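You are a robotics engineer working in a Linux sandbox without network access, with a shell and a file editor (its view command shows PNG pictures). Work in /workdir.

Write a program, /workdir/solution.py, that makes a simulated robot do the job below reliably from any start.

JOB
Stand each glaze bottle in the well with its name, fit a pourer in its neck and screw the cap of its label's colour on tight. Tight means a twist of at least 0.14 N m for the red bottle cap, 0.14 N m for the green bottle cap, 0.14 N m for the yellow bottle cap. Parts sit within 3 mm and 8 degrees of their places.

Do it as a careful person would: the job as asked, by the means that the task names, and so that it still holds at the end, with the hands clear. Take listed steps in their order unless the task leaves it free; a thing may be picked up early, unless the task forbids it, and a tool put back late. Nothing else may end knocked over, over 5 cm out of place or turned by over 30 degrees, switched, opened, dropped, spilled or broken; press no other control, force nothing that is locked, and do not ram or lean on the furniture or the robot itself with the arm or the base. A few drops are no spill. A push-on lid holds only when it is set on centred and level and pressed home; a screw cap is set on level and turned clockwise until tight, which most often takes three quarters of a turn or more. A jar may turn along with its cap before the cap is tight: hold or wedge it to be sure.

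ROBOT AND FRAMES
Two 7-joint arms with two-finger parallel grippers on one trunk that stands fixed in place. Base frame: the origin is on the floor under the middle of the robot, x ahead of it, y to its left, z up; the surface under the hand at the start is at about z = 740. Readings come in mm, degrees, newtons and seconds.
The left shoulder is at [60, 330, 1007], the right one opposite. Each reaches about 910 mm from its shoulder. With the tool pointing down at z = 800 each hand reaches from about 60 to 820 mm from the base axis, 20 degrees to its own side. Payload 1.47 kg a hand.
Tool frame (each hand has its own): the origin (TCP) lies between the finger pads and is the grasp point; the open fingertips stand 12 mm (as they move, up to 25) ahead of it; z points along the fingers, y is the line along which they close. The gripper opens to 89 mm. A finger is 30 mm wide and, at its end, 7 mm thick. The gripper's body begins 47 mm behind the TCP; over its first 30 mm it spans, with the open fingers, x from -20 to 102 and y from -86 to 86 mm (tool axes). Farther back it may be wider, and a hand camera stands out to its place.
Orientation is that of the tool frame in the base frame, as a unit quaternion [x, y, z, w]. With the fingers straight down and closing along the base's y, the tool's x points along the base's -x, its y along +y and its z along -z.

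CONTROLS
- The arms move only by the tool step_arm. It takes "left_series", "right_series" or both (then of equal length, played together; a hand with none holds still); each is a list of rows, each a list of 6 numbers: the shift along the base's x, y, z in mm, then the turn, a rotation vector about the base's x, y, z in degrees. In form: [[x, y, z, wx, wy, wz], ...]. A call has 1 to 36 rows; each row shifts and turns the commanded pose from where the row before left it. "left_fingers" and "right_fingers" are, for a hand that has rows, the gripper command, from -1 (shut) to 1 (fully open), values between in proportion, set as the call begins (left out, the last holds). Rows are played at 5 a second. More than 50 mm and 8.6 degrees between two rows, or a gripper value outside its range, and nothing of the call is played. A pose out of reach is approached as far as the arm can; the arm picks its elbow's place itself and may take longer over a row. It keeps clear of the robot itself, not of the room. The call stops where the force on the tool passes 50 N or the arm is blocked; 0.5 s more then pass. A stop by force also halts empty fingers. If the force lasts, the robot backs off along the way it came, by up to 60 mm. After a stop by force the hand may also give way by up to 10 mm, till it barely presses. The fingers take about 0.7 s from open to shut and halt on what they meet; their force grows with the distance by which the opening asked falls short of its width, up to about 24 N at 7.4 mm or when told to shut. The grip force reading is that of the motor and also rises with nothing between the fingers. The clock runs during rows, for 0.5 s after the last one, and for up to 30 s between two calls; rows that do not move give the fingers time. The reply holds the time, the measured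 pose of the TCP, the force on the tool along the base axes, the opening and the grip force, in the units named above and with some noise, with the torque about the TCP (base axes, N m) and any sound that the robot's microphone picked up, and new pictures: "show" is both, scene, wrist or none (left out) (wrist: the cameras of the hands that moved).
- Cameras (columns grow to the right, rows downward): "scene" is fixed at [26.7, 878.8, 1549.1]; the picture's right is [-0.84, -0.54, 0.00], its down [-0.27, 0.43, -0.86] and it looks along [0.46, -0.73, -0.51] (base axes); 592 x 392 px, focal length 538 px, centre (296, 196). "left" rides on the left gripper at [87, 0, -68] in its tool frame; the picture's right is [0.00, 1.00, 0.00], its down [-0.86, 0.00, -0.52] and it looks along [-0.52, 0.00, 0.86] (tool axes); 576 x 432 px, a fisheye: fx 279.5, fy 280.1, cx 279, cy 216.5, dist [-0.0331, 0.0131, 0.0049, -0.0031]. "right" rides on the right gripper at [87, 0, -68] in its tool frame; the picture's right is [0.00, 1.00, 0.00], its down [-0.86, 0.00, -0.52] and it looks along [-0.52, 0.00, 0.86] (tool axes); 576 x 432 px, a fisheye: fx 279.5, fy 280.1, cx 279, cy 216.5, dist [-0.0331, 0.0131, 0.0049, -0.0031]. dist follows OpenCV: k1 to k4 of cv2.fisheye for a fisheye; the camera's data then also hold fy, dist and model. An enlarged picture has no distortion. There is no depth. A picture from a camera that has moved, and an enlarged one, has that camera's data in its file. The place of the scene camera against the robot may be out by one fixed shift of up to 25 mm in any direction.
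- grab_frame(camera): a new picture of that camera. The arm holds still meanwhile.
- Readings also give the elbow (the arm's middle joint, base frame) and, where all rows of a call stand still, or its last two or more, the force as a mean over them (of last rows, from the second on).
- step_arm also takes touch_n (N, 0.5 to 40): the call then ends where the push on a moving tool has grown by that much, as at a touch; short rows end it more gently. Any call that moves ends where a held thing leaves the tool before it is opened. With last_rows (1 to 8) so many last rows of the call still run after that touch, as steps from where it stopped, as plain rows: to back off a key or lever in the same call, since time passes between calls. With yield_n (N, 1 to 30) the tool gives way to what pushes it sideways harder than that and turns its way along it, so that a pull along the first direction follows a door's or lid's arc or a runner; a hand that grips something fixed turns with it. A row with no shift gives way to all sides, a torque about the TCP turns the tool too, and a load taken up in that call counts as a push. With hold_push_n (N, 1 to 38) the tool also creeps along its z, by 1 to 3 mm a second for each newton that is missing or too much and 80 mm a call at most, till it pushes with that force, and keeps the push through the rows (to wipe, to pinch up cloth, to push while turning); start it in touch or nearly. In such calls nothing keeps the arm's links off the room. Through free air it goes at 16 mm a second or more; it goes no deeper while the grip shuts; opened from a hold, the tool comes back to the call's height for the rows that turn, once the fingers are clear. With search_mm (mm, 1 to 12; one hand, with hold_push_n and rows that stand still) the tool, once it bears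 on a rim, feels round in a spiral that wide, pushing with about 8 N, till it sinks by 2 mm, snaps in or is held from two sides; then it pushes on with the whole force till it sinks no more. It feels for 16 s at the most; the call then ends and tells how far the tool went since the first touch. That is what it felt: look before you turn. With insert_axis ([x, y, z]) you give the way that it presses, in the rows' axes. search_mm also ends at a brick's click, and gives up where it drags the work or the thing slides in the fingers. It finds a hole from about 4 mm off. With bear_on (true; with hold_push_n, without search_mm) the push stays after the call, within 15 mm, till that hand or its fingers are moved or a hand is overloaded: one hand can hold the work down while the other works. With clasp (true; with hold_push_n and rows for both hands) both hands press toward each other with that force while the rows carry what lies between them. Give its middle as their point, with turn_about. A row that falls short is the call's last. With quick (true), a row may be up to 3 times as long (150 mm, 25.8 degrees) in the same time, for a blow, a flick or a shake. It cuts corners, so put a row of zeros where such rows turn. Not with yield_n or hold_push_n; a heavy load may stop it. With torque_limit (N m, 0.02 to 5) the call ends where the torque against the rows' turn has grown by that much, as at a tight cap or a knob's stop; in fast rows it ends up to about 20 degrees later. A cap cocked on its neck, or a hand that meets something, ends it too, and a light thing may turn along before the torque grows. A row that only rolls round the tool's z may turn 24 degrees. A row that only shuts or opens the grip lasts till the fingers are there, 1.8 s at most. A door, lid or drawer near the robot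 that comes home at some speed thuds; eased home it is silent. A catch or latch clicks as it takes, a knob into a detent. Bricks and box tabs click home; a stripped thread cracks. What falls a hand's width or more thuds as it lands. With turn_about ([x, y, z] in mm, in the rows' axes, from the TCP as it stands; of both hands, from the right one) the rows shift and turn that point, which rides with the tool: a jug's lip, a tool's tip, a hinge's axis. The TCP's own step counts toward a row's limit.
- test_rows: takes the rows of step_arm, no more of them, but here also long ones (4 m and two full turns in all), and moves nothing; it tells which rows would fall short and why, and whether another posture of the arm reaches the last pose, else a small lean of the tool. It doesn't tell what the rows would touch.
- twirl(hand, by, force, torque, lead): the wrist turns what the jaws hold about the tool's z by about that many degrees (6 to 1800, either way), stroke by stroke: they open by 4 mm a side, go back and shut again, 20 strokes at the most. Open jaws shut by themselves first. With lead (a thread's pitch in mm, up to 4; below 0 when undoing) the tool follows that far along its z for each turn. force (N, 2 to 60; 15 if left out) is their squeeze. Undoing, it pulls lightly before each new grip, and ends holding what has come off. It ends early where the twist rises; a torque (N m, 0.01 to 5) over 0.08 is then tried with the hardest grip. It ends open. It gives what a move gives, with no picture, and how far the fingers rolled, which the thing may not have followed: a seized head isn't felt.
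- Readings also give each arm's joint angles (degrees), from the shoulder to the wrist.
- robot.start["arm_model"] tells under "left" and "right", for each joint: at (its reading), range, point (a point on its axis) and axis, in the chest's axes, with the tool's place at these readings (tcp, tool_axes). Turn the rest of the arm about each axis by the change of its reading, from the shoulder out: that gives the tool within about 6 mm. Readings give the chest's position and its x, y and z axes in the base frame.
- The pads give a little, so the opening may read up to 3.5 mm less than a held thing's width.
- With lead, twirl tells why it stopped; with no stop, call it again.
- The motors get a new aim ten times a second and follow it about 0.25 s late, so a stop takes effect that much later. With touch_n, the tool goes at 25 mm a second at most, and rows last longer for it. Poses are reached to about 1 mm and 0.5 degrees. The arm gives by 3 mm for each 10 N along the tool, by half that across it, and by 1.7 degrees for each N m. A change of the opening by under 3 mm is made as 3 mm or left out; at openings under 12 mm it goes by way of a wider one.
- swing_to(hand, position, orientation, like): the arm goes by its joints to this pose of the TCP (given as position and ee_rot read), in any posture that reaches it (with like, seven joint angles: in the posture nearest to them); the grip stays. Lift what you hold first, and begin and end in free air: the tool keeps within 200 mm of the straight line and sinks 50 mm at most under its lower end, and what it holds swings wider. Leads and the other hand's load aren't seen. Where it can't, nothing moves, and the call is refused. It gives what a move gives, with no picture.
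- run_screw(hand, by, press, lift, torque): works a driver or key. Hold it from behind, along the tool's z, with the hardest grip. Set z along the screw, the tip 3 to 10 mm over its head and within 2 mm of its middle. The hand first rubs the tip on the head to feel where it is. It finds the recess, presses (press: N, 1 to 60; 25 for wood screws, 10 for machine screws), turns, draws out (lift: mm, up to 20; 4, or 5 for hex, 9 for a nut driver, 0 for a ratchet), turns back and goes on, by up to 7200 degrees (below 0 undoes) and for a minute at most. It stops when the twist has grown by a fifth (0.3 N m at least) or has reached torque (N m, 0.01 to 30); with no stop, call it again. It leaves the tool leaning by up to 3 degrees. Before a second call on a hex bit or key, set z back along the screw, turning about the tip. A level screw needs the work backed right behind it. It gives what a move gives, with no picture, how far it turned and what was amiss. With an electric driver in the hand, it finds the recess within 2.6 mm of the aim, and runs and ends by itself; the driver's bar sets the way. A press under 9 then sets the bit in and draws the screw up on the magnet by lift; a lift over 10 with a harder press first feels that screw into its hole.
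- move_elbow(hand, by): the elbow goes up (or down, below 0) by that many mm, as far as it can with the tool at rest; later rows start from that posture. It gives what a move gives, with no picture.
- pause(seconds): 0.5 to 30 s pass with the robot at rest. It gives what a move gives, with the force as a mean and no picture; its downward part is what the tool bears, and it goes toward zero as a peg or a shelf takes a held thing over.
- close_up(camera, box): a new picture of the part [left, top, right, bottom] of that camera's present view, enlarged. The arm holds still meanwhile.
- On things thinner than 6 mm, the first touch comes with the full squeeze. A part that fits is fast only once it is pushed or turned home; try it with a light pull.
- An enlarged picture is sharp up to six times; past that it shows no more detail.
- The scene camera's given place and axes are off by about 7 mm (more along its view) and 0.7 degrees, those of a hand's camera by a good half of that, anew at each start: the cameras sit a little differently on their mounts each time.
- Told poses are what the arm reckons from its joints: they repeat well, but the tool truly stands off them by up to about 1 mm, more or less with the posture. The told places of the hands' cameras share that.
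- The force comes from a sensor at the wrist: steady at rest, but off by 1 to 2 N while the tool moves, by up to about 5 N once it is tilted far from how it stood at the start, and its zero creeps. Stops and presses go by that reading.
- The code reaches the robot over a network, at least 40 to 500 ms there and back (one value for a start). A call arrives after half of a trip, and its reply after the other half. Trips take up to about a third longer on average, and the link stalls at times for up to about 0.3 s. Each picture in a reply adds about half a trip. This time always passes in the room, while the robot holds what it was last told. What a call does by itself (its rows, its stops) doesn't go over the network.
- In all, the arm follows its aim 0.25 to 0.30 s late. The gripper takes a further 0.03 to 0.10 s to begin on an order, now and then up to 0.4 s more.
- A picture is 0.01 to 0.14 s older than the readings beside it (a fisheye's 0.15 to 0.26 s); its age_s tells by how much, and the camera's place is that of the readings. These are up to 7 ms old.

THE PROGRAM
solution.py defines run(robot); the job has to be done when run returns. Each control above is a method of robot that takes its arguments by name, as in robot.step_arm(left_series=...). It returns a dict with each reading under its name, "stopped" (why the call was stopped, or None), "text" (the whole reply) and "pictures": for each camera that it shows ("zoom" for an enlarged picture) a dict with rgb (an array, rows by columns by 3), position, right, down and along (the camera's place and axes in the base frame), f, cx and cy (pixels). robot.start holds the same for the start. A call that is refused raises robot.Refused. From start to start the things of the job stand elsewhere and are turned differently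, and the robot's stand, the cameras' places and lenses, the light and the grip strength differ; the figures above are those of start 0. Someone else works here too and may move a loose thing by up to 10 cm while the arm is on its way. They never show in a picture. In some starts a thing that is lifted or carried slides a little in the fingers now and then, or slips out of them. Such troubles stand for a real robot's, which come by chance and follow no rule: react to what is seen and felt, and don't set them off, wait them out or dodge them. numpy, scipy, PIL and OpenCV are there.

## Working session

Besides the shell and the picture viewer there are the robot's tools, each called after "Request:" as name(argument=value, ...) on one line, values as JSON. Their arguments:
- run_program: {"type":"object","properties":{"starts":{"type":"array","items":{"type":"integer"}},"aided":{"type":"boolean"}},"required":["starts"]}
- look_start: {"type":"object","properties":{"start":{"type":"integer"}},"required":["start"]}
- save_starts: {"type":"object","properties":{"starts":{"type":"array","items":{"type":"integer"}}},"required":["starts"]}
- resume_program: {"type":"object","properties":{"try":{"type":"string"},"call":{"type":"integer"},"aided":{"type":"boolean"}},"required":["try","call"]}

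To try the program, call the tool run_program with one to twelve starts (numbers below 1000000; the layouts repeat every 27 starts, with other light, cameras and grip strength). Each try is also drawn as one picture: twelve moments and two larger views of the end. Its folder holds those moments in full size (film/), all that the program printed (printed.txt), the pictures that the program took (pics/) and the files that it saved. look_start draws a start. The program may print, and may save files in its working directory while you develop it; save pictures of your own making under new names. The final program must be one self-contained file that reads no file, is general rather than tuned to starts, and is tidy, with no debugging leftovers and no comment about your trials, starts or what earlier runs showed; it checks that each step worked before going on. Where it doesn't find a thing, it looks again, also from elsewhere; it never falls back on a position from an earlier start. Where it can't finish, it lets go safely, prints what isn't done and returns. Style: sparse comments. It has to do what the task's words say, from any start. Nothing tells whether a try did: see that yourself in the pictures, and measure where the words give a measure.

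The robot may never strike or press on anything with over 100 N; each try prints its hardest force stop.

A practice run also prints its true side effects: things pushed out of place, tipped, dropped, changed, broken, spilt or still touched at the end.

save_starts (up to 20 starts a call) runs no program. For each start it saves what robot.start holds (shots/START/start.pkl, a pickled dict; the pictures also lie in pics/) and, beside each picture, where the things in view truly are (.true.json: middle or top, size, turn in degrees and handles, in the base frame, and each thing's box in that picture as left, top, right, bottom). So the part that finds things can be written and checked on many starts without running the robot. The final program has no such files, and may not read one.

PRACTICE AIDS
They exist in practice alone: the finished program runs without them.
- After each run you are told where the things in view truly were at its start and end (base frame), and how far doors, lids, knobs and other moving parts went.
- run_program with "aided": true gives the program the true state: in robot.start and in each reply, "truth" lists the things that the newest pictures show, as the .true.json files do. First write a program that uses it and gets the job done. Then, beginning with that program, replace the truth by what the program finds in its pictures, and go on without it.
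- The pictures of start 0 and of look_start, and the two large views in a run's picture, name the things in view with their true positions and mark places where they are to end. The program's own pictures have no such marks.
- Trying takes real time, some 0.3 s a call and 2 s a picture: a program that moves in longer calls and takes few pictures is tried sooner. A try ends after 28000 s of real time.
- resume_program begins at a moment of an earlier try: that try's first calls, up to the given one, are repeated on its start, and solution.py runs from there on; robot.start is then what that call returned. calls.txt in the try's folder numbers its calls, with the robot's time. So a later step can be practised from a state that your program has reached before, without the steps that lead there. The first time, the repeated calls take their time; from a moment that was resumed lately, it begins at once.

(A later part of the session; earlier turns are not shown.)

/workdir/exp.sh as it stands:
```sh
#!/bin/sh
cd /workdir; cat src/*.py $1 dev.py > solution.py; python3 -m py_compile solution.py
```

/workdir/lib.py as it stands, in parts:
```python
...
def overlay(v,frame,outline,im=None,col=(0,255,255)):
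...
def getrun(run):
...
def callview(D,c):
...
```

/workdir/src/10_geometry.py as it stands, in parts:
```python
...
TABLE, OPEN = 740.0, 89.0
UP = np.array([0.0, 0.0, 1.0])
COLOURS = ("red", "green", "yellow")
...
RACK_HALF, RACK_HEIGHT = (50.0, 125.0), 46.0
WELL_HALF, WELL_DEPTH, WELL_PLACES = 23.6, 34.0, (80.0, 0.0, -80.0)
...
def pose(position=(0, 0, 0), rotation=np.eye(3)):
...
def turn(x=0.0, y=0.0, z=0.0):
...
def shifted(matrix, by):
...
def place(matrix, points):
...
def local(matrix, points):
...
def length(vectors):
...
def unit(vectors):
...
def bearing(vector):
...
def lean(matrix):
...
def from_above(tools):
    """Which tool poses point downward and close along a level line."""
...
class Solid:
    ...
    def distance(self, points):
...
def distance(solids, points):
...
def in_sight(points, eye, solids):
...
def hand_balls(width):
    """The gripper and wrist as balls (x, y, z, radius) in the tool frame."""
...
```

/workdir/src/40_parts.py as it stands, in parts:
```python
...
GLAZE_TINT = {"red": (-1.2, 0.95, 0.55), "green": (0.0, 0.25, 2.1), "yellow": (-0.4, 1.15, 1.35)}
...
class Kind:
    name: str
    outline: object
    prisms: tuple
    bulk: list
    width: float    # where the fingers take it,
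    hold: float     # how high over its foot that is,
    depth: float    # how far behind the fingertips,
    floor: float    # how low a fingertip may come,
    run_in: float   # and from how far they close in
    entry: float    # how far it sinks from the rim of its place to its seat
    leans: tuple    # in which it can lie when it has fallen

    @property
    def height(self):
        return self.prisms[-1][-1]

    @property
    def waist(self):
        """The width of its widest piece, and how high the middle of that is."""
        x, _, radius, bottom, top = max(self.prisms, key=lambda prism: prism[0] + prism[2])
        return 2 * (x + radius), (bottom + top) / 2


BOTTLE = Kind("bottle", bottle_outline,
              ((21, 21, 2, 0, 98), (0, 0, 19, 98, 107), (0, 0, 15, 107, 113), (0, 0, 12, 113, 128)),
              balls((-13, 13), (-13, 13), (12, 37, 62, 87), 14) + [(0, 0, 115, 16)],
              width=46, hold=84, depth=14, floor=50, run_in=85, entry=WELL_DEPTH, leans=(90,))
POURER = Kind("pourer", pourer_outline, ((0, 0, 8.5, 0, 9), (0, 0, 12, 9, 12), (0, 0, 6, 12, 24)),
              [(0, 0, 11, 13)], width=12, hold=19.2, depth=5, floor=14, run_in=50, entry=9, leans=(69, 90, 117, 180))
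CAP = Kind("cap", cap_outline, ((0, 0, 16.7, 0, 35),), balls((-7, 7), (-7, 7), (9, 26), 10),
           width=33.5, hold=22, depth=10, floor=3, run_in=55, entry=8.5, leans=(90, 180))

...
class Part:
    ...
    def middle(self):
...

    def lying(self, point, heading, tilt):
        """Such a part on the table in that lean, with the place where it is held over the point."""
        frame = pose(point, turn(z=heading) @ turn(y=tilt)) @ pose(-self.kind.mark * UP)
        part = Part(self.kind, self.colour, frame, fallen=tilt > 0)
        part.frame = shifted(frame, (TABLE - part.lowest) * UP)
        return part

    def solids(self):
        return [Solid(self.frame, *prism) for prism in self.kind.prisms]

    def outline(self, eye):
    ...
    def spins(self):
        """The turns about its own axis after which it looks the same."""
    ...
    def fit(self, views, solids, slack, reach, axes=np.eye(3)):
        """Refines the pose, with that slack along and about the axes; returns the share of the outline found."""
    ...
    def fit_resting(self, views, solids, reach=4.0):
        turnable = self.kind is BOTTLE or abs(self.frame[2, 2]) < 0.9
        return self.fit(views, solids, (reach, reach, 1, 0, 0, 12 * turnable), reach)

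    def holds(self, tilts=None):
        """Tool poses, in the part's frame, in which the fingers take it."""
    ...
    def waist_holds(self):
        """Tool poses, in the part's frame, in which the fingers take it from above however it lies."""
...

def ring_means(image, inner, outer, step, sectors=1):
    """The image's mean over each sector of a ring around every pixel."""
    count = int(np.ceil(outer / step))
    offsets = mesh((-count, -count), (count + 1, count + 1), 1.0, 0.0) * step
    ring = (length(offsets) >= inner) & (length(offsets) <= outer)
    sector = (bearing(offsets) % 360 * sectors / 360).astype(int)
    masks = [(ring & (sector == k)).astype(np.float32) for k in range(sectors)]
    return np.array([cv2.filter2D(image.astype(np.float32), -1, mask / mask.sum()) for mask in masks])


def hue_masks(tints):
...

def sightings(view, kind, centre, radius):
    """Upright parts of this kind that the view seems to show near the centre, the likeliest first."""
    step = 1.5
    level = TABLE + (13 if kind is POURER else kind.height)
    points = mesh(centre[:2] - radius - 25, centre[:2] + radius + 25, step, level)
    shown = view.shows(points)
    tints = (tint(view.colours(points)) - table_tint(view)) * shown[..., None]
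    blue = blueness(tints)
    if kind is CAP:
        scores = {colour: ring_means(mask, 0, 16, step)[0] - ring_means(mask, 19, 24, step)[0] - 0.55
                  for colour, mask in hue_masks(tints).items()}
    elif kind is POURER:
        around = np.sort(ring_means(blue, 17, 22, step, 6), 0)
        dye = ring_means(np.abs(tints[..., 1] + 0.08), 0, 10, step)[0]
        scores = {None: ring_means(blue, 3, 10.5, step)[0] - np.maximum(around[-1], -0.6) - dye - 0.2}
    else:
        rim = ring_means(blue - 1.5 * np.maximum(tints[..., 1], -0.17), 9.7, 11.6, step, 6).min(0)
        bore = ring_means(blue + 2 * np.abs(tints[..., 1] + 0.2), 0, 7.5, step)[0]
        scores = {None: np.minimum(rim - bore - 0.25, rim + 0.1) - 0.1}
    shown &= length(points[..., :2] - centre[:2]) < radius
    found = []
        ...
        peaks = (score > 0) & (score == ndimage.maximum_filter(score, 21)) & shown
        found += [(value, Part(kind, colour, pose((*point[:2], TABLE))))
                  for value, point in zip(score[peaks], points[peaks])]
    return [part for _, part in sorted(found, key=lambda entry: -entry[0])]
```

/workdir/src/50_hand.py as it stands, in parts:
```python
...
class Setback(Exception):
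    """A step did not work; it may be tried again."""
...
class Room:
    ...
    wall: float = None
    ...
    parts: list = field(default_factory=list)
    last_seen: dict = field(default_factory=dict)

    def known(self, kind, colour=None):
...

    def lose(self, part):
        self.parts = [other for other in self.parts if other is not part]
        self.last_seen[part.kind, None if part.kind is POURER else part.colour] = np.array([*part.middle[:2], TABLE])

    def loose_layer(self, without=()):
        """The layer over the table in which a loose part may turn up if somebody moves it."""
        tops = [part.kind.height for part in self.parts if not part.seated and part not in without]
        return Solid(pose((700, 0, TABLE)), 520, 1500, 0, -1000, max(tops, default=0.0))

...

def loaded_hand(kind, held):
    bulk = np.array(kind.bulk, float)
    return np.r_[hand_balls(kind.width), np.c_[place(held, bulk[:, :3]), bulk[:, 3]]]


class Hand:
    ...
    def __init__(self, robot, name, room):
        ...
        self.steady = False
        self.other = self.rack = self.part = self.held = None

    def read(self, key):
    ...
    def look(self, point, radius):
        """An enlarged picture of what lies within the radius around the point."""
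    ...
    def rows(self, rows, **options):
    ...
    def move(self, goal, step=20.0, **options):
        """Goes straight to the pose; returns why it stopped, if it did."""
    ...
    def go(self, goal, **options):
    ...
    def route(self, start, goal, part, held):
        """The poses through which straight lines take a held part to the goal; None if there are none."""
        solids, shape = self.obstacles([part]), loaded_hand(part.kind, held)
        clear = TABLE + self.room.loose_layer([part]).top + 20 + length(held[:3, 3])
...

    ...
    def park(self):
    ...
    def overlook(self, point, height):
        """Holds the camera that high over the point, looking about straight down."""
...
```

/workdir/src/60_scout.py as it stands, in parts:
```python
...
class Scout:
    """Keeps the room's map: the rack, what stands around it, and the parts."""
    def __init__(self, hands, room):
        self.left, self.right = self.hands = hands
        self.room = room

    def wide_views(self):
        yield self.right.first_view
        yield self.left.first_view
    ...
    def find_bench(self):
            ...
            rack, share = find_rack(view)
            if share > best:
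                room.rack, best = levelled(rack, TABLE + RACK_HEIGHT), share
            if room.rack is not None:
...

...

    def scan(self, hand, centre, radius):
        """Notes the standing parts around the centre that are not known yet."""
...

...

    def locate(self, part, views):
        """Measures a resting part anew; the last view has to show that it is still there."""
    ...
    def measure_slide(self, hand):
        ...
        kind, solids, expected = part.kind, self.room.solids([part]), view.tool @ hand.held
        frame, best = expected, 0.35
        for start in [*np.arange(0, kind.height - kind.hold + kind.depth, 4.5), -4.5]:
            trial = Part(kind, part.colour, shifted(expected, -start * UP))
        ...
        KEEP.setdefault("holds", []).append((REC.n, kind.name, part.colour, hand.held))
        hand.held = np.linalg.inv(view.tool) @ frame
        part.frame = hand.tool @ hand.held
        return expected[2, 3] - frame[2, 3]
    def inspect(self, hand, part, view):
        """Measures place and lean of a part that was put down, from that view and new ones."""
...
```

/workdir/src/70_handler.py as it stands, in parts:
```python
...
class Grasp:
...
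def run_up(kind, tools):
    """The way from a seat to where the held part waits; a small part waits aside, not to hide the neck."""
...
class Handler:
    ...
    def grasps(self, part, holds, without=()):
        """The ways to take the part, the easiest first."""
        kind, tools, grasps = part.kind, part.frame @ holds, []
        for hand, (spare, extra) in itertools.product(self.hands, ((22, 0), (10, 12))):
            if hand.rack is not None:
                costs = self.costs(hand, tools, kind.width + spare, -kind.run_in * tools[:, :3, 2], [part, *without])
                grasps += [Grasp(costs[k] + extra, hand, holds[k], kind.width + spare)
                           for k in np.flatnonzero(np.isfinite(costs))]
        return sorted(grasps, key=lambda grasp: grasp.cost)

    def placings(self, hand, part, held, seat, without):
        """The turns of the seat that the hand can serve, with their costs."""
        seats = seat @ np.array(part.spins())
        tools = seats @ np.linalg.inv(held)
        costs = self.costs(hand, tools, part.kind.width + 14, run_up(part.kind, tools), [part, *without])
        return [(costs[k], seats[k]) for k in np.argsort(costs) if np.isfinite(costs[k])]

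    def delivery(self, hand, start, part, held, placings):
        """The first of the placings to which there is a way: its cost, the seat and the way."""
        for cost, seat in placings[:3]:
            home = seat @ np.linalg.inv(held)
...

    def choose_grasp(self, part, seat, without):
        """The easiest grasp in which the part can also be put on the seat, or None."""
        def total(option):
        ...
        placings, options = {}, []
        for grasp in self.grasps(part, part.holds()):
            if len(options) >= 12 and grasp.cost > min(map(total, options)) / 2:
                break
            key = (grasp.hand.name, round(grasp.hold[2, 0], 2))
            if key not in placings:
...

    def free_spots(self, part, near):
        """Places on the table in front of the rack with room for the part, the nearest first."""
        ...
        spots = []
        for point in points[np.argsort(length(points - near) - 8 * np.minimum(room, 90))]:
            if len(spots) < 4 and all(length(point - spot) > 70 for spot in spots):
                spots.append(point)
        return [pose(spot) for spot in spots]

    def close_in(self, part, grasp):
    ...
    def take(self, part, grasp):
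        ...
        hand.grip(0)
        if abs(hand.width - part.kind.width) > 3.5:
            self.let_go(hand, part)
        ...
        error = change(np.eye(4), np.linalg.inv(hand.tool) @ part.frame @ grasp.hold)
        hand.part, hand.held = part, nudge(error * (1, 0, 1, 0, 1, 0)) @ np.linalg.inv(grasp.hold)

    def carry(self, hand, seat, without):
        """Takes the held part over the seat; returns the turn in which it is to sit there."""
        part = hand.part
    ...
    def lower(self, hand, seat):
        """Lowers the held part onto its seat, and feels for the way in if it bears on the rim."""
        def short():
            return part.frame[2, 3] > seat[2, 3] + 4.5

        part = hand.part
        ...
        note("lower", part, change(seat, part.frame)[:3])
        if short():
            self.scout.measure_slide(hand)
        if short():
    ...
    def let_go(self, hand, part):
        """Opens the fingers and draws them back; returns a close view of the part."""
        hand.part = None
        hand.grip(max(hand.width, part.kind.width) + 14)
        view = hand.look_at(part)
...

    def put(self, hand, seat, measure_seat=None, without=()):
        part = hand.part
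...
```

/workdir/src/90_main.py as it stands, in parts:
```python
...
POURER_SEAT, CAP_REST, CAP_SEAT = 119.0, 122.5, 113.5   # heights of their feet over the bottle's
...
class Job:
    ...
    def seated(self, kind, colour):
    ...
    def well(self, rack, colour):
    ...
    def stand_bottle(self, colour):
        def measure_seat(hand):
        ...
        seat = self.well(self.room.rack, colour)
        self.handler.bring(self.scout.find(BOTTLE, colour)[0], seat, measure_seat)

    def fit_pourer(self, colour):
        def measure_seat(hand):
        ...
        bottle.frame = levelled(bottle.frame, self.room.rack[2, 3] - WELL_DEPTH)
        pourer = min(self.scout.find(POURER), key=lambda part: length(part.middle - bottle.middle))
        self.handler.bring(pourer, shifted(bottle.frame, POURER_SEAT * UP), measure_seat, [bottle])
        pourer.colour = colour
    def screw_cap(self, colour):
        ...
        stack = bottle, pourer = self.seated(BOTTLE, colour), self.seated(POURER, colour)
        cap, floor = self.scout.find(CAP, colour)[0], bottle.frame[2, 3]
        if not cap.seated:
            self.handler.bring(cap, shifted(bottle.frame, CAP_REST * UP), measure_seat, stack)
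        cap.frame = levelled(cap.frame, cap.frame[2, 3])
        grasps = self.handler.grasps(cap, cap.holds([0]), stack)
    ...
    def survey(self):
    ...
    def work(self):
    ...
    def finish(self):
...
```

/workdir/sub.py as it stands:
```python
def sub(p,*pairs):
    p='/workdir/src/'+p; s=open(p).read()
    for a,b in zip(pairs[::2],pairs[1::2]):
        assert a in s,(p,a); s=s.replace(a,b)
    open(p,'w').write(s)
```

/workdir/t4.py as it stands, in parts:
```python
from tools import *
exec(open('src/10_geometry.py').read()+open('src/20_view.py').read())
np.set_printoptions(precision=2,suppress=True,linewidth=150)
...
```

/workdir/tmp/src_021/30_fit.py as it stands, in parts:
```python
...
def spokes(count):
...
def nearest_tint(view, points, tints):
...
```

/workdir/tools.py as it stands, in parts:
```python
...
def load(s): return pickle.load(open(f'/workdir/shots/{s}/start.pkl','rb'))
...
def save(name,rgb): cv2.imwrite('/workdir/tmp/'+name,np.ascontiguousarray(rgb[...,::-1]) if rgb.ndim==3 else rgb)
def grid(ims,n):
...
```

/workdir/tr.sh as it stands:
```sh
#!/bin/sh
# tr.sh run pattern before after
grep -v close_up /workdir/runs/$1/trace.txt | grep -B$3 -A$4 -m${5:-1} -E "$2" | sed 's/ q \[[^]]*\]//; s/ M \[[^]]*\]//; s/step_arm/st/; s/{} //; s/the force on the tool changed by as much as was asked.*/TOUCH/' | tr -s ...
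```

View /workdir/tmp/a.png

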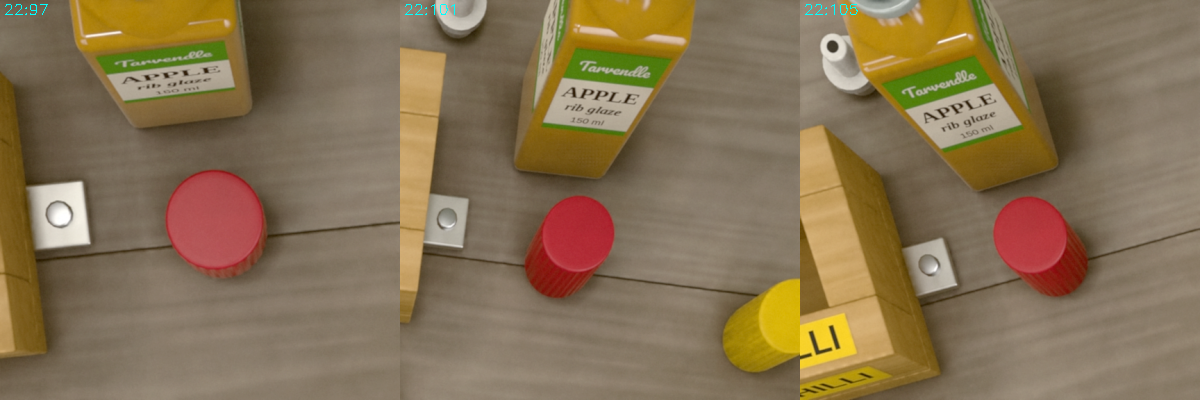

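```bash
cd /workdir && python3 - <<'EOF'
from sub import sub
sub('10_geometry.py','< 0.12)','< 0.2)')
sub('40_parts.py','''    leans: tuple    # in which it can lie when it has fallen
''','''    leans: tuple    # in which it can lie when it has fallen,
    mark: float     # and how far from its foot is what then catches the eye
''','''              width=46, hold=84, depth=14, floor=50, run_in=85, entry=WELL_DEPTH, leans=(90,))''','''              width=46, hold=84, depth=14, floor=50, run_in=85, entry=WELL_DEPTH, leans=(90,), mark=84)''',
'''(0, 0, 6, 12, 24)),
              [(0, 0, 11, 13)], width=12,''','''(0, 0, 6, 12, 24)),
              [(0, 0, 11, 13)],
              width=12,''','leans=(69, 90, 117, 180))','leans=(69, 90, 117, 180), mark=11)','leans=(90, 180))','leans=(90, 180), mark=17.5)',
'with the place where it is held over the point','with its mark over the point',
'''        turnable = self.kind is BOTTLE or abs(self.frame[2, 2]) < 0.9
        return self.fit(views, solids, (reach, reach, 1, 0, 0, 12 * turnable), reach)
''','''        if self.fallen:
            return self.fit(views, solids, (reach, reach, 1.5, 3, 3, 15), reach)
        return self.fit(views, solids, (reach, reach, 1, 0, 0, 12 * (self.kind is BOTTLE)), reach)
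''','''def sightings(view, kind, centre, radius):
    """Upright parts of this kind that the view seems to show near the centre, the likeliest first."""
    step = 1.5
    level = TABLE + (13 if kind is POURER else kind.height)
''','''def sightings(view, kind, fallen, centre, radius):
    """Colours and points at which the view seems to show parts of this kind, the likeliest first."""
    step = 1.5
    level = TABLE + (13 if kind is POURER else kind.width if fallen else kind.height)
''','''    else:
        rim = ring_means(blue''','''    elif fallen:
        scores = {colour: ring_means(mask, 0, 20, step)[0] - 0.22 for colour, mask in hue_masks(tints).items()}
    else:
        rim = ring_means(blue''','''        found += [(value, Part(kind, colour, pose((*point[:2], TABLE))))
                  for value, point in zip(score[peaks], points[peaks])]
    return [part for _, part in sorted(found, key=lambda entry: -entry[0])]
''','''        found += [(value, colour, point) for value, point in zip(score[peaks], points[peaks])]
    return [entry[1:] for entry in sorted(found, key=lambda entry: -entry[0])]
''')
sub('50_hand.py','''    def lose(self, part):
        self.parts = [other for other in self.parts if other is not part]
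        self.last_seen[part.kind, None if part.kind is POURER else part.colour] = np.array([*part.middle[:2], TABLE])
''','''    def lacks(self, kind, colour):
        if kind is POURER:
            return sum(part.kind is POURER for part in self.parts) < len(COLOURS)
        return not self.known(kind, colour)

    def neighbours(self, part, within):
        """The loose parts that near to it, the nearest first."""
        gaps = {other: length((other.middle - part.middle)[:2]) for other in self.parts
                if other is not part and not other.seated}
        return [other for other in sorted(gaps, key=gaps.get) if gaps[other] < within]

    def lose(self, part):
        if part in self.parts:
            self.parts.remove(part)
            self.lost.append(part)
''','    last_seen: dict = field(default_factory=dict)','    lost: list = field(default_factory=list)',
'''        tops = [part.kind.height for part in self.parts if not part.seated and part not in without]
''','''        tops = [part.kind.height for part in self.parts + self.lost if not part.seated and part not in without]
''','''def loaded_hand(kind, held):
    bulk = np.array(kind.bulk, float)
    return np.r_[hand_balls(kind.width),''','''def loaded_hand(part, held):
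    bulk = np.array(part.kind.bulk, float)
    return np.r_[hand_balls(part.width),''','loaded_hand(part.kind, held)','loaded_hand(part, held)',
'''        self.other = self.rack = self.part = self.held = None
''','''        self.other = self.rack = self.part = self.held = self.firm_width = None
''')
s=open('src/60_scout.py').read()
a=s.index('    def scan('); b=s.index('    def locate(')
s=s[:a]+'''    def scan(self, hand, centre, radius, thorough=False):
        """Notes the parts around the centre that are not known yet; if thorough, fallen ones as well."""
        room, view = self.room, hand.look(centre, radius)
        for kind, fallen in dict.fromkeys([(BOTTLE, False), (BOTTLE, thorough), (CAP, thorough), (POURER, thorough)]):
            for colour, point in sightings(view, kind, fallen, centre, radius)[:12]:
                solids = room.solids()
                if distance(solids, (*point[:2], TABLE + 8)) < 5 or not in_sight(point[None], view.eye, solids):
                    continue
                if kind is BOTTLE and not fallen:
                    near = spokes(24)[spokes(24) @ (view.eye - point) >= 0]
                    colour = nearest_tint(view, point + 19 * near - 26 * UP, GLAZE_TINT)
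                leans = [0] * (kind is not BOTTLE or not fallen) + [*kind.leans] * (fallen and room.lacks(kind, colour))
                part = self.identify(hand, kind, colour, point, leans) if leans else None
                if part:
                    twins = [twin for twin in room.known(kind, colour) if colour and not twin.seated]
                    room.parts = [other for other in room.parts if other not in twins] + [part]

    def identify(self, hand, kind, colour, point, leans):
        """Such a part as a close view shows it at the point, in one of the leans; None if it does not."""
        def evidence(part):
            share = part.fit_resting([view], solids, 4.0 if kind is BOTTLE and not part.fallen else 6.0)
            return (share - 0.5) * len(part.outline(local(part.frame, view.eye)))

        view, solids = hand.look(point, max(kind.width, kind.mark * any(leans)) + 20), self.room.solids()
        headings = {0: range(0, 90, 18) if kind is BOTTLE else [0], 180: [0]}
        part = max((resting(kind, colour, point, heading, tilt) for tilt in leans
                    for heading in headings.get(tilt, range(0, 360, 20))), key=evidence)
        share = part.fit_resting([view], solids, 3.0)
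        note("confirm", part, part.middle, round(bearing(part.frame[:3, 0])), "lean", round(lean(part.frame)), round(share, 2))
        ends_unseen = kind is CAP and abs(unit(view.eye - part.middle) @ part.frame[:3, 2]) < 0.22
        return part if share > 0.5 and not ends_unseen else None

    def lookouts(self, near):
        if near is not None:
            for offset in ((0, 0), (-100, 100), (-100, -100), (110, 30)):
                yield np.array([*(near[:2] + offset), TABLE])
        shift = next(self.grid_shifts)
        for y, x in itertools.product((-320, -130, 60, 250), (-130, 50, 230)):
            yield place(self.room.rack, np.add((x, y, -RACK_HEIGHT), shift))

    def search(self, kind, colour, near=None):
        """Looks around till such a part is no longer missing."""
        for point in self.lookouts(near):
            if not self.room.lacks(kind, colour):
                break
            hand = min(self.hands, key=lambda hand: length(point - hand.linkage.shoulder))
            with suppress(Setback):
                hand.overlook(point, 400)
                self.scan(hand, point, 220, thorough=True)

    def find(self, kind, colour=None):
        """The loose parts of this kind and colour; first looks for whatever is missing."""
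        room = self.room
        while room.lost:
            self.search(room.lost[0].kind, room.lost[0].colour, room.lost[0].middle)
            room.lost.pop(0)
        if not room.known(kind, colour):
            self.search(kind, colour)
        if not room.known(kind, colour):
            raise Setback(f"no {Part(kind, colour, None)} is in sight")
        return room.known(kind, colour)

'''+s[b:]
open('src/60_scout.py','w').write(s)
sub('60_scout.py','''        self.room = room

''','''        self.room = room
        self.grid_shifts = itertools.cycle([(0, 0, 0), (-70, 60, 0), (50, -70, 0)])

''','''        frame, best = expected, 0.35
''','''        frame, best = expected, 0.0
''','''            if share > best:
                frame, best''','''            if share > max(best, 0.45) and trial.frame[2, 3] < expected[2, 3] + 7:
                frame, best''','''        hand.held = np.linalg.inv(view.tool) @ frame
''','''        pinched_off = kind is POURER and hand.width < (hand.firm_width or 0) - 0.65
        if hand.firm_width and (pinched_off or not best):
            hand.firm_width = None
            raise Setback(f"the {part} has turned in the fingers")
        hand.held = np.linalg.inv(view.tool) @ frame
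''')
s=open('src/40_parts.py').read()
a=s.index('    def lying('); b=s.index('    def solids(')
s=s[:a]+s[b:]
s=s.replace('''def ring_means(''','''def resting(kind, colour, point, heading, tilt):
    """Such a part on the table in that lean, with its mark over the point."""
    frame = pose(point, turn(z=heading) @ turn(y=tilt)) @ pose(-kind.mark * UP)
    part = Part(kind, colour, frame, fallen=tilt > 0)
    part.frame = shifted(frame, (TABLE - part.lowest) * UP)
    return part


def ring_means(''')
open('src/40_parts.py','w').write(s)

sub('70_handler.py','''        kind, tools, grasps = part.kind, part.frame @ holds, []
''','''        tools, grasps = part.frame @ holds, []
''','''            if hand.rack is not None:
                costs = self.costs(hand, tools, kind.width + spare, -kind.run_in * tools[:, :3, 2], [part, *without])
                grasps += [Grasp(costs[k] + extra, hand, holds[k], kind.width + spare)
                           for k in np.flatnonzero(np.isfinite(costs))]
''','''            if hand.rack is not None:
                opening = part.width + spare
                costs = self.costs(hand, tools, opening, -part.kind.run_in * tools[:, :3, 2], [part, *without])
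                grasps += [Grasp(costs[k] + extra, hand, holds[k], opening) for k in np.flatnonzero(costs < np.inf)]
''','''        seats = seat @ np.array(part.spins())
        tools = seats @ np.linalg.inv(held)
        costs = self.costs(hand, tools, part.kind.width + 14, run_up(part.kind, tools), [part, *without])
''','''        seats = seat @ np.array(part.spins())
        if 20 < lean(seat) < 160:
            seats = np.array([pose(seat[:3, 3], turn(z=heading) @ rotation)
                              for rotation in seats[:, :3, :3] for heading in range(0, 360, 30)])
        seats = seats[from_above(seats @ np.linalg.inv(held))]
        tools = seats @ np.linalg.inv(held)
        costs = self.costs(hand, tools, part.width + 14, run_up(part.kind, tools), [part, *without])
''','''    def choose_grasp(self, part, seat, without):
        """The easiest grasp in which''','''    def choose_grasp(self, part, grasps, seat, without=()):
        """The easiest of the grasps in which''','for grasp in self.grasps(part, part.holds()):','for grasp in grasps:',
'key = (grasp.hand.name, round(grasp.hold[2, 0], 2))','key = (grasp.hand.name, *grasp.hold[2].round(2))',
'''    def free_spots(self, part, near):''','''    def free_spots(self, part):''','length(points - near)','length(points - part.middle)',
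'''        return [pose(spot) for spot in spots]
''','''        return spots
''','abs(hand.width - part.kind.width) > 3.5','abs(hand.width - part.width) > 3.5',
'''@ np.linalg.inv(grasp.hold)

    def carry(self, hand, seat, without):''','''@ np.linalg.inv(grasp.hold)
        hand.firm_width = hand.width

    def carry(self, hand, seat, without=()):''','max(hand.width, part.kind.width) + 14','max(hand.width, part.width) + 14',
'''        def short():
            return part.frame[2, 3] > seat[2, 3] + 4.5
''','''        def short(by=4.5):
            return part.frame[2, 3] > seat[2, 3] + by
''','''        if short():
            hand.rows(''','''        if short() and not short(part.kind.entry + 18):
            hand.rows(''')
s=open('src/70_handler.py').read()
s=s[:s.index('    def put(')]+'''    def put(self, hand, seat, measure_seat, without):
        part = hand.part
        spin = self.carry(hand, seat, without)
        seat = measure_seat(hand) @ spin
        self.lower(hand, seat)
        part.frame = seat
        self.scout.inspect(hand, part, self.let_go(hand, part))
        if length(part.middle - seat[:3, 3] - part.kind.height / 2 * UP) > 3 or lean(part.frame) > 6:
            raise Setback(f"the {part} does not sit right")
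        part.seated = True

    def lay(self, hand, spot=None):
        """Lowers the held part till it bears, at the spot or else where it is, and lets go."""
        part = hand.part
        if spot is not None:
            spin = self.carry(hand, spot)
            hand.go(shifted(spot @ spin @ np.linalg.inv(hand.held), 20 * UP))
        for level, step in ((TABLE + 25, 5), (TABLE - 15, 2)):
            if hand.move(shifted(hand.tool, (level - part.lowest) * UP), step=step, touch_n=5):
                break
        self.room.lose(part)
        self.let_go(hand, part)

    def spots(self, part):
        """Poses just over free spots of the table, the more upright ones first."""
        leans = [0] + [tilt for tilt in part.kind.leans if tilt < lean(part.frame) - 10]
        return [shifted(resting(part.kind, part.colour, point, 0, tilt).frame, 4 * UP)
                for tilt, point in itertools.product(leans, self.free_spots(part))]

    def set_down(self, hand):
        """Puts the held part on the table: on a free spot if there is no room right below it."""
        part = hand.part
        crowded = distance(self.room.solids([part])[1:], (*part.middle[:2], TABLE + 10)) < part.kind.width + 10
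        for spot in [*self.spots(part) * bool(crowded), None]:
            if hand.part:
                with suppress(Setback):
                    self.lay(hand, spot)

    def shift(self, part):
        """Takes the part to a free spot and stands it up as far as it can; tells whether a hand could."""
        grasps = self.grasps(part, part.waist_holds() if part.fallen else part.holds())
        for spot in self.spots(part):
            grasp = self.choose_grasp(part, grasps, spot)
            if grasp:
                note("RELAY", spot[:2, 3], round(lean(part.frame)), round(lean(spot)))
                self.take(part, grasp)
                self.lay(grasp.hand, spot)
                return True
        return False

    def bring(self, kind, colour, seat, measure_seat, without=()):
        """Takes such a part to the seat; if no one grasp serves, first shifts it or what hems it in."""
        for _ in range(6):
            parts = sorted(self.scout.find(kind, colour), key=lambda part: length(part.middle - seat[:3, 3]))
            for part in parts:
                grasp = not part.fallen and self.choose_grasp(part, self.grasps(part, part.holds()), seat, without)
                if grasp:
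                    self.take(part, grasp)
                    self.put(grasp.hand, seat, measure_seat, without)
                    return part
            if not any(map(self.shift, parts + self.room.neighbours(parts[0], 110))):
                break
        raise Setback(f"no hand can take the {parts[0]} to its place")
'''
open('src/70_handler.py','w').write(s)
sub('90_main.py','self.handler.bring(self.scout.find(BOTTLE, colour)[0], seat, measure_seat)','self.handler.bring(BOTTLE, colour, seat, measure_seat)',
'''        pourer = min(self.scout.find(POURER), key=lambda part: length(part.middle - bottle.middle))
        self.handler.bring(pourer, shifted(''','''        pourer = self.handler.bring(POURER, None, shifted(''',
'''        cap, floor = self.scout.find(CAP, colour)[0], bottle.frame[2, 3]
        if not cap.seated:
            self.handler.bring(cap, shifted(bottle.frame, CAP_REST * UP), measure_seat, stack)
''','''        cap, floor = self.seated(CAP, colour), bottle.frame[2, 3]
        if not cap:
            cap = self.handler.bring(CAP, colour, shifted(bottle.frame, CAP_REST * UP), measure_seat, stack)
''')
EOF
./build.sh; cat > t27.py <<'EOF'
# offline scan of recorded views with the thorough search
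from lib import *
import sys,time
def note(*a): print('  #',*a)
import lib; lib.note=note
ims=[]
for run,over,close,kind,col in (('024_start107',158,158,BOTTLE,'green'),('024_start107',162,162,BOTTLE,'green'),('024_start100',267,268,POURER,None),('024_start100',275,276,POURER,None),('024_start101',322,323,POURER,None),('025_start22',96,97,CAP,'red'),('025_start22',104,105,CAP,'red')):
    D=getrun(run); room=Room(*D['keep']['room']); v=callview(D,over); c=callview(D,close)
    class H: look=lambda *a:c
    S=Scout([H,H],room)
    for colour,p in sightings(v,kind,True,v.eye,260):
        if colour==col and distance(room.solids(),(*p[:2],748))>5:
            t=time.time(); part=S.identify(H,kind,colour,p,[0]*(kind is not BOTTLE)+[*kind.leans]); print(run,p,round(time.time()-t,1))
            if part: ims.append(cv2.resize(overlay(c,part.frame,part.outline),(400,400),interpolation=cv2.INTER_AREA))
save('a.png',grid(ims,4))
EOF
python3 t27.py
```

```text
  # confirm green bottle [746.21   6.59 762.9 ] -53 lean 90 0.79
024_start107 [760.1   -6.18 786.  ] 0.7
  # confirm green bottle [746.13   6.03 762.89] -3 lean 89 0.85
024_start107 [758.79  -7.85 786.  ] 0.8
  # confirm white pourer [ 488.13 -418.07  752.98] -111 lean 67 0.93
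024_start100 [ 489.06 -415.73  753.  ] 1.1
  # confirm white pourer [ 487.22 -418.21  752.28] -110 lean 67 0.93
024_start100 [ 488.57 -414.31  753.  ] 1.1
  # confirm white pourer [367.04 -93.05 752.46] 58 lean 67 0.92
024_start101 [366.09 -95.71 753.  ] 1.1
  # confirm red cap [ 663.03 -361.15  758.27] 0 lean 0 0.97
025_start22 [ 662.7  -361.73  773.5 ] 0.3
  # confirm red cap [ 662.02 -361.91  757.68] 0 lean 0 1.0
025_start22 [ 660.21 -361.8   773.5 ] 0.3
```

```bash
cd /workdir && python3 - <<'EOF'
from sub import sub
sub('40_parts.py','leans=(69,','leans=(67,')
sub('50_hand.py','''                self.room.lose(part)
                raise Setback(f"the {part} left''','''                for upset in [part, *self.room.neighbours(part, 1.3 * part.kind.height)]:
                    self.room.lose(upset)
                raise Setback(f"the {part} left''')
EOF
cat > tmp/e2.py <<'EOF'


def tip(job,kind,colour,leans):
    H=job.handler; near=None
    for tilt in leans:
        ps=job.scout.find(kind,colour)
        p=min(ps,key=lambda p:(p.fallen,p.middle[0]) if near is None else length(p.middle-near))
        p.fallen=True; grasps=H.grasps(p,p.waist_holds())
        for point in H.free_spots(p):
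            spot=shifted(resting(kind,colour,point,0,tilt).frame,4*UP); g=H.choose_grasp(p,grasps,spot)
            if g:
                H.take(p,g); H.lay(g.hand,spot); near=p.middle; break
        else: print('cannot tip',p,tilt)

def run(robot):
    job=Job(robot); job.survey()
    n=int(robot.start['left_position'][0]*10)%2
    for a in PLAN:
        try: tip(job,*a)
        except Setback as e:
            print('tip',e)
            for h in job.hands:
                if h.part: job.handler.set_down(h)
    job.scout.find(POURER)
    for h in job.hands: h.park()
    print('tipped at',REC.n); note('TIPPED')
    job.work(); job.finish()
PLAN=[(CAP,'red',[90,180]),(POURER,None,[67,117]),(BOTTLE,'green',[90])]
EOF
./exp.sh tmp/e2.py
```

```text
(no output)
```

Request:
run_program(starts=[21,0], aided=true)

```text
start 21: the program crashed; ended at 183 s after 132 calls; force stops 0; side effects: none; picture: runs/026_start21/film.png
truly, at the start (base frame, mm): cherry glaze bottle middle [785.0, 157.0, 804.0], turned 93.0 degrees; white pourer middle [525.0, -165.0, 752.0], turned -83.0 degrees; apple glaze bottle middle [563.0, 121.0, 804.0], turned 140.0 degrees; white pourer middle [780.0, -69.0, 752.0], turned -5.0 degrees; chilli glaze bottle middle [683.0, 40.0, 804.0], turned -60.0 degrees; white pourer middle [666.0, -331.0, 752.0], turned 86.0 degrees; red bottle cap middle [521.0, -368.0, 757.0], turned 124.0 degrees; green bottle cap middle [723.0, -97.0, 757.0], turned -61.0 degrees; yellow bottle cap middle [637.0, -435.0, 757.0], turned 15.0 degrees
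truly, at the end (base frame, mm): cherry glaze bottle middle [785.0, 157.0, 804.0], turned 93.0 degrees; white pourer middle [466.0, -157.0, 752.0], turned 79.0 degrees; apple glaze bottle middle [563.0, 121.0, 804.0], turned 140.0 degrees; white pourer middle [780.0, -69.0, 752.0], turned -5.0 degrees; chilli glaze bottle middle [683.0, 40.0, 804.0], turned -60.0 degrees; white pourer middle [666.0, -331.0, 752.0], turned 86.0 degrees; red bottle cap middle [486.0, -359.0, 756.0], turned 0.0 degrees; green bottle cap middle [723.0, -97.0, 757.0], turned -61.0 degrees; yellow bottle cap middle [637.0, -435.0, 757.0], turned 15.0 degrees
cannot tip red cap 180
cannot tip white pourer 117
tip the left hand has no free way to [ 359.  304. 1080.]
Traceback (most recent call last):
  File "solution.py", line 1606, in run
    try: _run(REC)
         ~~~~^^^^^
  File "solution.py", line 1569, in run
    for h in job.hands: h.park()
                        ~~~~~~^^
  File "solution.py", line 954, in park
    self.travel(self.rest_pose())
    ~~~~~~~~~~~^^^^^^^^^^^^^^^^^^
  File "solution.py", line 916, in travel
    raise Setback(f"the {self.name} hand has no free way to {goal[:3, 3].round()}")
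<run_path>.Setback: the left hand has no free way to [ 359.  304. 1080.]

start 0: the program crashed; ended at 397 s after 255 calls; force stops 0; side effects: none; picture: runs/026_start0/film.png
truly, at the start (base frame, mm): cherry glaze bottle middle [606.0, 185.0, 804.0], turned -16.0 degrees; white pourer middle [699.0, -72.0, 752.0], turned -61.0 degrees; apple glaze bottle middle [419.0, -77.0, 804.0], turned 162.0 degrees; white pourer middle [712.0, -209.0, 752.0], turned -163.0 degrees; chilli glaze bottle middle [712.0, -137.0, 804.0], turned -55.0 degrees; white pourer middle [525.0, -323.0, 752.0], turned 59.0 degrees; red bottle cap middle [636.0, -312.0, 757.0], turned -153.0 degrees; green bottle cap middle [785.0, -327.0, 757.0], turned 59.0 degrees; yellow bottle cap middle [624.0, -162.0, 757.0], turned 22.0 degrees
truly, at the end (base frame, mm): cherry glaze bottle middle [606.0, 185.0, 804.0], turned -16.0 degrees; white pourer middle [699.0, -72.0, 752.0], turned -61.0 degrees; apple glaze bottle middle [268.0, -30.0, 763.0], turned 30.0 degrees; white pourer middle [713.0, -211.0, 752.0], turned -164.0 degrees; chilli glaze bottle middle [712.0, -137.0, 804.0], turned -55.0 degrees; white pourer middle [331.0, -174.0, 752.0], turned 0.0 degrees; red bottle cap middle [377.0, -291.0, 757.0], turned 30.0 degrees; green bottle cap middle [785.0, -327.0, 757.0], turned 59.0 degrees; yellow bottle cap middle [624.0, -162.0, 757.0], turned 22.0 degrees; ripe cherry middle [533.0, 388.0, 754.0], turned -115.0 degrees; ripe cherry middle [533.0, 441.0, 754.0], turned 178.0 degrees; ripe cherry middle [587.0, 390.0, 754.0], turned 44.0 degrees; ripe cherry middle [534.0, 493.0, 754.0], turned 111.0 degrees; shallow cherry dish middle [560.0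, 440.0, 746.0], turned -90.0 degrees; ripe cherry middle [587.0, 439.0, 754.0], turned -23.0 degrees; ripe cherry middle [585.0, 490.0, 754.0], turned -90.0 degrees
cannot tip red cap 180
tip there is no free way for the white pourer
Traceback (most recent call last):
  File "solution.py", line 1606, in run
    try: _run(REC)
         ~~~~^^^^^
  File "solution.py", line 1569, in run
    for h in job.hands: h.park()
                        ~~~~~~^^
  File "solution.py", line 954, in park
    self.travel(self.rest_pose())
    ~~~~~~~~~~~^^^^^^^^^^^^^^^^^^
  File "solution.py", line 916, in travel
    raise Setback(f"the {self.name} hand has no free way to {goal[:3, 3].round()}")
<run_path>.Setback: the right hand has no free way to [ 359. -304. 1080.]
```

```bash
cd /workdir && for s in 21 0; do echo == $s; grep -v -E "close_up|pause" runs/026_start$s/trace.txt | awk '/# grasp/{f=1} f' | grep -E "#|swing_to" | grep -v -E "locate|slide" | sed 's/ M \[[^]]*\]//; s/ F \[[^]]*\]//; s/{} //' | tr -s ' ' | cut -c1-130; done; ./tr.sh 026_start0 "^25[0-5] " 8 8 | grep -v pause | cut -c1-120; tail -3 runs/026_start0/trace.txt | cut -c1-200
```

```text
== 21
 # grasp red cap [ 522.81 -367.56] right 22 32 tilt 40 open 55.4
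69 swing_to r 89.7 [564.3, -344.0, 814.4] w 88.8 q [16, 49, -16, 74, -6, 94, -26] 
95 swing_to r 128.1 [441.3, -358.4, 1038.4] w 47.6 q [11, -39, -13, 147, -13, 47, 9] 
 # confirm red cap [ 486.1 -359.92 758.61] 93 lean 90 0.8
100 swing_to r 133.5 [343.5, -271.1, 1038.4] w 88.8 q [30, -63, -13, 158, -17, 60, 14] 
 # confirm red cap [ 486.26 -358.94 758.1 ] 90 lean 88 1.0
 # confirm white pourer [ 212.24 -364.04 752.07] 0 lean 0 0.26
 # confirm white pourer [ 258.08 -291.98 752.01] 0 lean 0 0.07
 # grasp white pourer [ 526.68 -165.05] left 10 30 tilt 10 open 46
106 swing_to r 141.7 [359.0, -304.2, 1080.1] w 88.8 q [24, -36, -13, 129, -8, 86, 9] 
107 swing_to l 145.3 [509.4, -174.9, 818.1] w 88.8 q [50, 49, 1, 70, -13, 60, -92] 
 # grasp green bottle [560.86 119.94] right 27 24 tilt 50 open 68
== 0
 # grasp red cap [ 634.73 -312.53] right 19 37 tilt 30 open 55.4
86 swing_to r 104.8 [655.1, -282.0, 856.7] w 88.8 q [18, 58, -14, 48, -6, 99, -37] 
87 swing_to r 106.4 [665.4, -282.2, 816.6] w 88.8 q [16, 65, -13, 43, -5, 98, -36] 
117 swing_to r 152.4 [437.3, -271.3, 1047.1] w 46.8 q [26, -40, -15, 146, -14, 49, 11] 
 # confirm red cap [ 375.57 -291.03 756.3 ] -60 lean 91 1.0
122 swing_to r 156.9 [452.4, -328.6, 1047.6] w 88.8 q [15, -37, -13, 144, -12, 47, 9] 
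 # confirm red cap [ 376.07 -291.37 757.53] -60 lean 91 0.96
 # grasp white pourer [ 524.27 -323.96] right 7 38 tilt 10 open 46
126 swing_to r 163.2 [542.4, -313.9, 817.7] w 88.8 q [15, 21, -12, 115, 0, 53, -27] 
156 swing_to r 221.0 [413.1, -344.8, 1087.1] w 37.5 q [16, -46, -13, 143, -14, 58, 12] 
157 swing_to r 221.9 [412.4, -345.2, 1047.3] w 37.5 q [14, -47, -14, 150, -15, 52, 12] 
161 swing_to r 226.2 [586.1, -355.6, 1047.1] w 88.5 q [14, -9, -16, 122, -3, 42, 2] 
164 swing_to r 229.4 [763.0, -326.2, 1047.6] w 88.5 q [10, 28, -13, 76, 8, 52, -4] 
167 swing_to r 232.7 [573.1, -273.8, 1047.1] w 88.5 q [18, -11, -11, 124, -3, 42, 2] 
170 swing_to r 236.6 [752.4, -272.1, 1047.4] w 88.5 q [16, 26, -14, 80, 9, 51, -5] 
173 swing_to r 240.2 [578.3, -99.5, 1047.3] w 88.5 q [30, -1, -6, 113, 0, 42, 0] 
176 swing_to r 243.6 [755.9, -94.8, 1047.7] w 88.5 q [27, 35, -14, 64, 11, 56, -5] 
179 swing_to r 248.1 [359.1, -303.5, 1080.1] w 88.5 q [24, -36, -13, 129, -8, 86, 8] 
180 swing_to l 249.7 [397.9, 140.1, 1043.3] w 88.8 q [29, -37, 1, 146, 0, 46, 0] 
183 swing_to l 253.3 [574.2, 132.6, 1043.4] w 88.8 q [23, -4, -2, 118, 0, 41, 0] 
186 swing_to l 256.5 [753.0, 129.5, 1043.0] w 88.8 q [16, 31, 0, 71, 0, 53, 0] 
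 # grasp white pourer [ 710.43 -209.97] right 79 51 tilt 70 open 46
189 swing_to l 263.2 [359.8, 303.5, 1079.8] w 88.8 q [5, -35, 0, 130, 0, 85, 0] 
190 swing_to r 267.5 [655.7, -241.3, 821.5] w 88.5 q [14, 28, -14, 127, 142, 51, -158] 
191 swing_to r 268.5 [656.0, -241.3, 781.7] w 88.5 q [12, 34, -12, 125, 145, 55, -161] 
212 swing_to r 325.2 [267.6, 27.4, 1122.5] w 37.5 q [75, -33, -12, 130, -10, 58, 7] 
213 swing_to r 326.4 [268.6, 27.4, 1047.4] w 37.5 q [74, -32, -12, 141, -10, 45, 8] 
 # confirm white pourer [ 330.66 -174.66 751.82] 115 lean 67 0.81
218 swing_to r 332.6 [533.0, -35.8, 1047.7] w 88.8 q [46, -3, -14, 116, -1, 42, 0] 
221 swing_to r 336.4 [707.4, -29.8, 1047.7] w 88.8 q [35, 30, -15, 73, 10, 53, -5] 
 # confirm white pourer [ 712.34 -210.84 751.82] 0 lean 0 0.7
 # grasp green bottle [418.48 -77.34] right 17 37 tilt 30 open 68
225 swing_to r 344.6 [432.1, -37.1, 878.4] w 88.8 q [59, 28, -17, 95, -7, 84, -28] 
REFUSED swing_to {'hand': 'right', 'position': [232.0, 31.1, 848.1], 'like': [97.15612619556008, 34.023610045810614, -15.970459426
 # slide green bottle 0.67 [-0.08 -0.22 1.37]
243 st r 364.6 [418.5, -78.7, 955.8] F [1.2, -1.2, -4.0] w 46.0 
244 st r 370.2 [266.0, -25.8, 955.4] F [1.8, 0.0, -3.7] w 46.0 
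245 st r 372.0 [266.8, -27.5, 842.7] F [1.6, 0.0, -3.5] w 46.0 
 # slide green bottle 0.72 [-0.04 0.03 -1.13]
248 st r 375.3 [266.7, -29.0, 788.6] F [1.3, 0.1, -3.6] w 46.0 
249 st r {'touch_n': 5} 376.1 [266.5, -29.4, 791.2] F [1.6, 0.1, -3.8] w 46.0 
250 st r {'touch_n': 5} 379.6 [266.9, -29.1, 766.5] F [1.8, 0.0, -3.6] w 46.0 stopped in row 15 (right hand): TOUCH
251 st r {'right_fingers': 0.348314606741573} 380.8 [266.9, -29.1, 766.6] F [1.6, 0.0, 0.2] w 59.5 
254 st r 383.5 [232.0, 31.1, 808.1] F [1.4, 0.1, 0.0] w 59.5 
REFUSED swing_to {'hand': 'right', 'position': [232.0, 31.1, 848.1], 'like': [97.15612619556008, 34.023610045810614, -15
253 close_up {'camera': 'right', 'box': [115, 94, 453, 432]}
254 step_arm r {} 383.5 [232.0, 31.1, 808.1] F [1.4, 0.1, 0.0] M [-0.03, 0.11, -0.17] w 59.5 q [85, 38, -2, 102, -30, 92, 157] 
REFUSED swing_to {'hand': 'right', 'position': [232.0, 31.1, 848.1], 'like': [97.15612619556008, 34.023610045810614, -15.970459426215275, 102.93203636029361, -25.03221523671424, 93.25167545657021, 150
```

```bash
cd /workdir && grep -h REFUSED runs/026*/trace.txt | sed 's/.*} //' | sort | uniq -c; grep -h REFUSED runs/0[12]*/trace.txt | sed 's/.*} //' | sort | uniq -c; ./tr.sh 026_start21 "grasp green bottle" 12 0 | grep -v pause | cut -c1-120; grep -B3 "grasp green bottle" runs/026_start21/trace.txt | grep -o "q \[.*\]"; ./tr.sh 026_start0 "^156 " 8 0 | grep -v pause | cut -c1-120; python3 - <<'EOF'
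import cv2,numpy as np
from tools import *
ims=[load(n)['pictures'][c]['rgb'] for n,c in ((0,'left'),(0,'scene'))]+[cv2.imread(f)[...,::-1] for f in (sorted(__import__('glob').glob('runs/026_start0/film/*'))[-1],sorted(__import__('glob').glob('runs/026_start21/film/*'))[-1])]
save('a.png',grid(ims,2))
EOF
```

```text
      1 it found no way there; nothing moved
      1 it found no way there; nothing moved
 # slide white pourer 0.89 [-0.01 0.05 0.5 ]
121 st l 162.9 [515.3, -171.7, 918.5] F [0.1, -0.2, 0.4] w 23.6 
122 st l 168.8 [403.1, -156.1, 919.0] F [-0.2, 0.3, 0.6] w 23.6 
123 st l 170.5 [404.4, -155.8, 822.2] F [-0.3, 0.3, 0.8] w 23.6 
 # slide white pourer 0.8 [ 0.01 0.04 -0.47]
126 st l 173.6 [453.9, -155.9, 793.7] F [-0.1, 0.1, 0.6] w 23.6 
127 st l {'touch_n': 5} 174.5 [453.9, -156.0, 795.0] F [-0.3, -0.1, 0.4] w 23.6 
128 st l {'touch_n': 5} 178.7 [454.1, -156.1, 767.5] F [0.2, -0.1, 1.3] w 23.6 stopped in row 17 (left hand): TOUCH
129 st l {'left_fingers': -0.1460674157303371} 180.0 [454.1, -156.1, 767.5] F [0.2, 0.1, 0.7] w 37.6 
132 st l 182.7 [411.6, -155.0, 794.8] F [-0.1, 0.2, 0.7] w 37.6 
 # grasp green bottle [560.86 119.94] right 27 24 tilt 50 open 68
q [114, 67, -60, 112, -23, 11, 106]
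q [122, 62, -62, 117, -23, 15, 106]
 # slide white pourer 0.86 [-0.06 -0.04 0.62]
149 st r 188.8 [323.6, -166.7, 794.6] F [1.6, 0.6, -0.5] w 23.5 
150 st r {'touch_n': 5} 189.6 [323.6, -166.7, 794.6] F [1.8, 0.6, -0.3] w 23.5 
151 st r {'touch_n': 5} 193.1 [324.3, -166.3, 769.4] F [1.9, 0.2, 0.5] w 23.5 stopped in row 15 (right hand): TOUCH
152 st r {'right_fingers': -0.1460674157303371} 194.2 [324.2, -166.3, 769.4] F [1.7, 0.2, 0.1] w 37.5 
155 st r 196.6 [302.5, -130.3, 797.0] F [1.8, -0.1, -0.4] w 37.5 
156 swing_to r 221.0 [413.1, -344.8, 1087.1] F [0.1, 0.9, 0.6] w 37.5 
```

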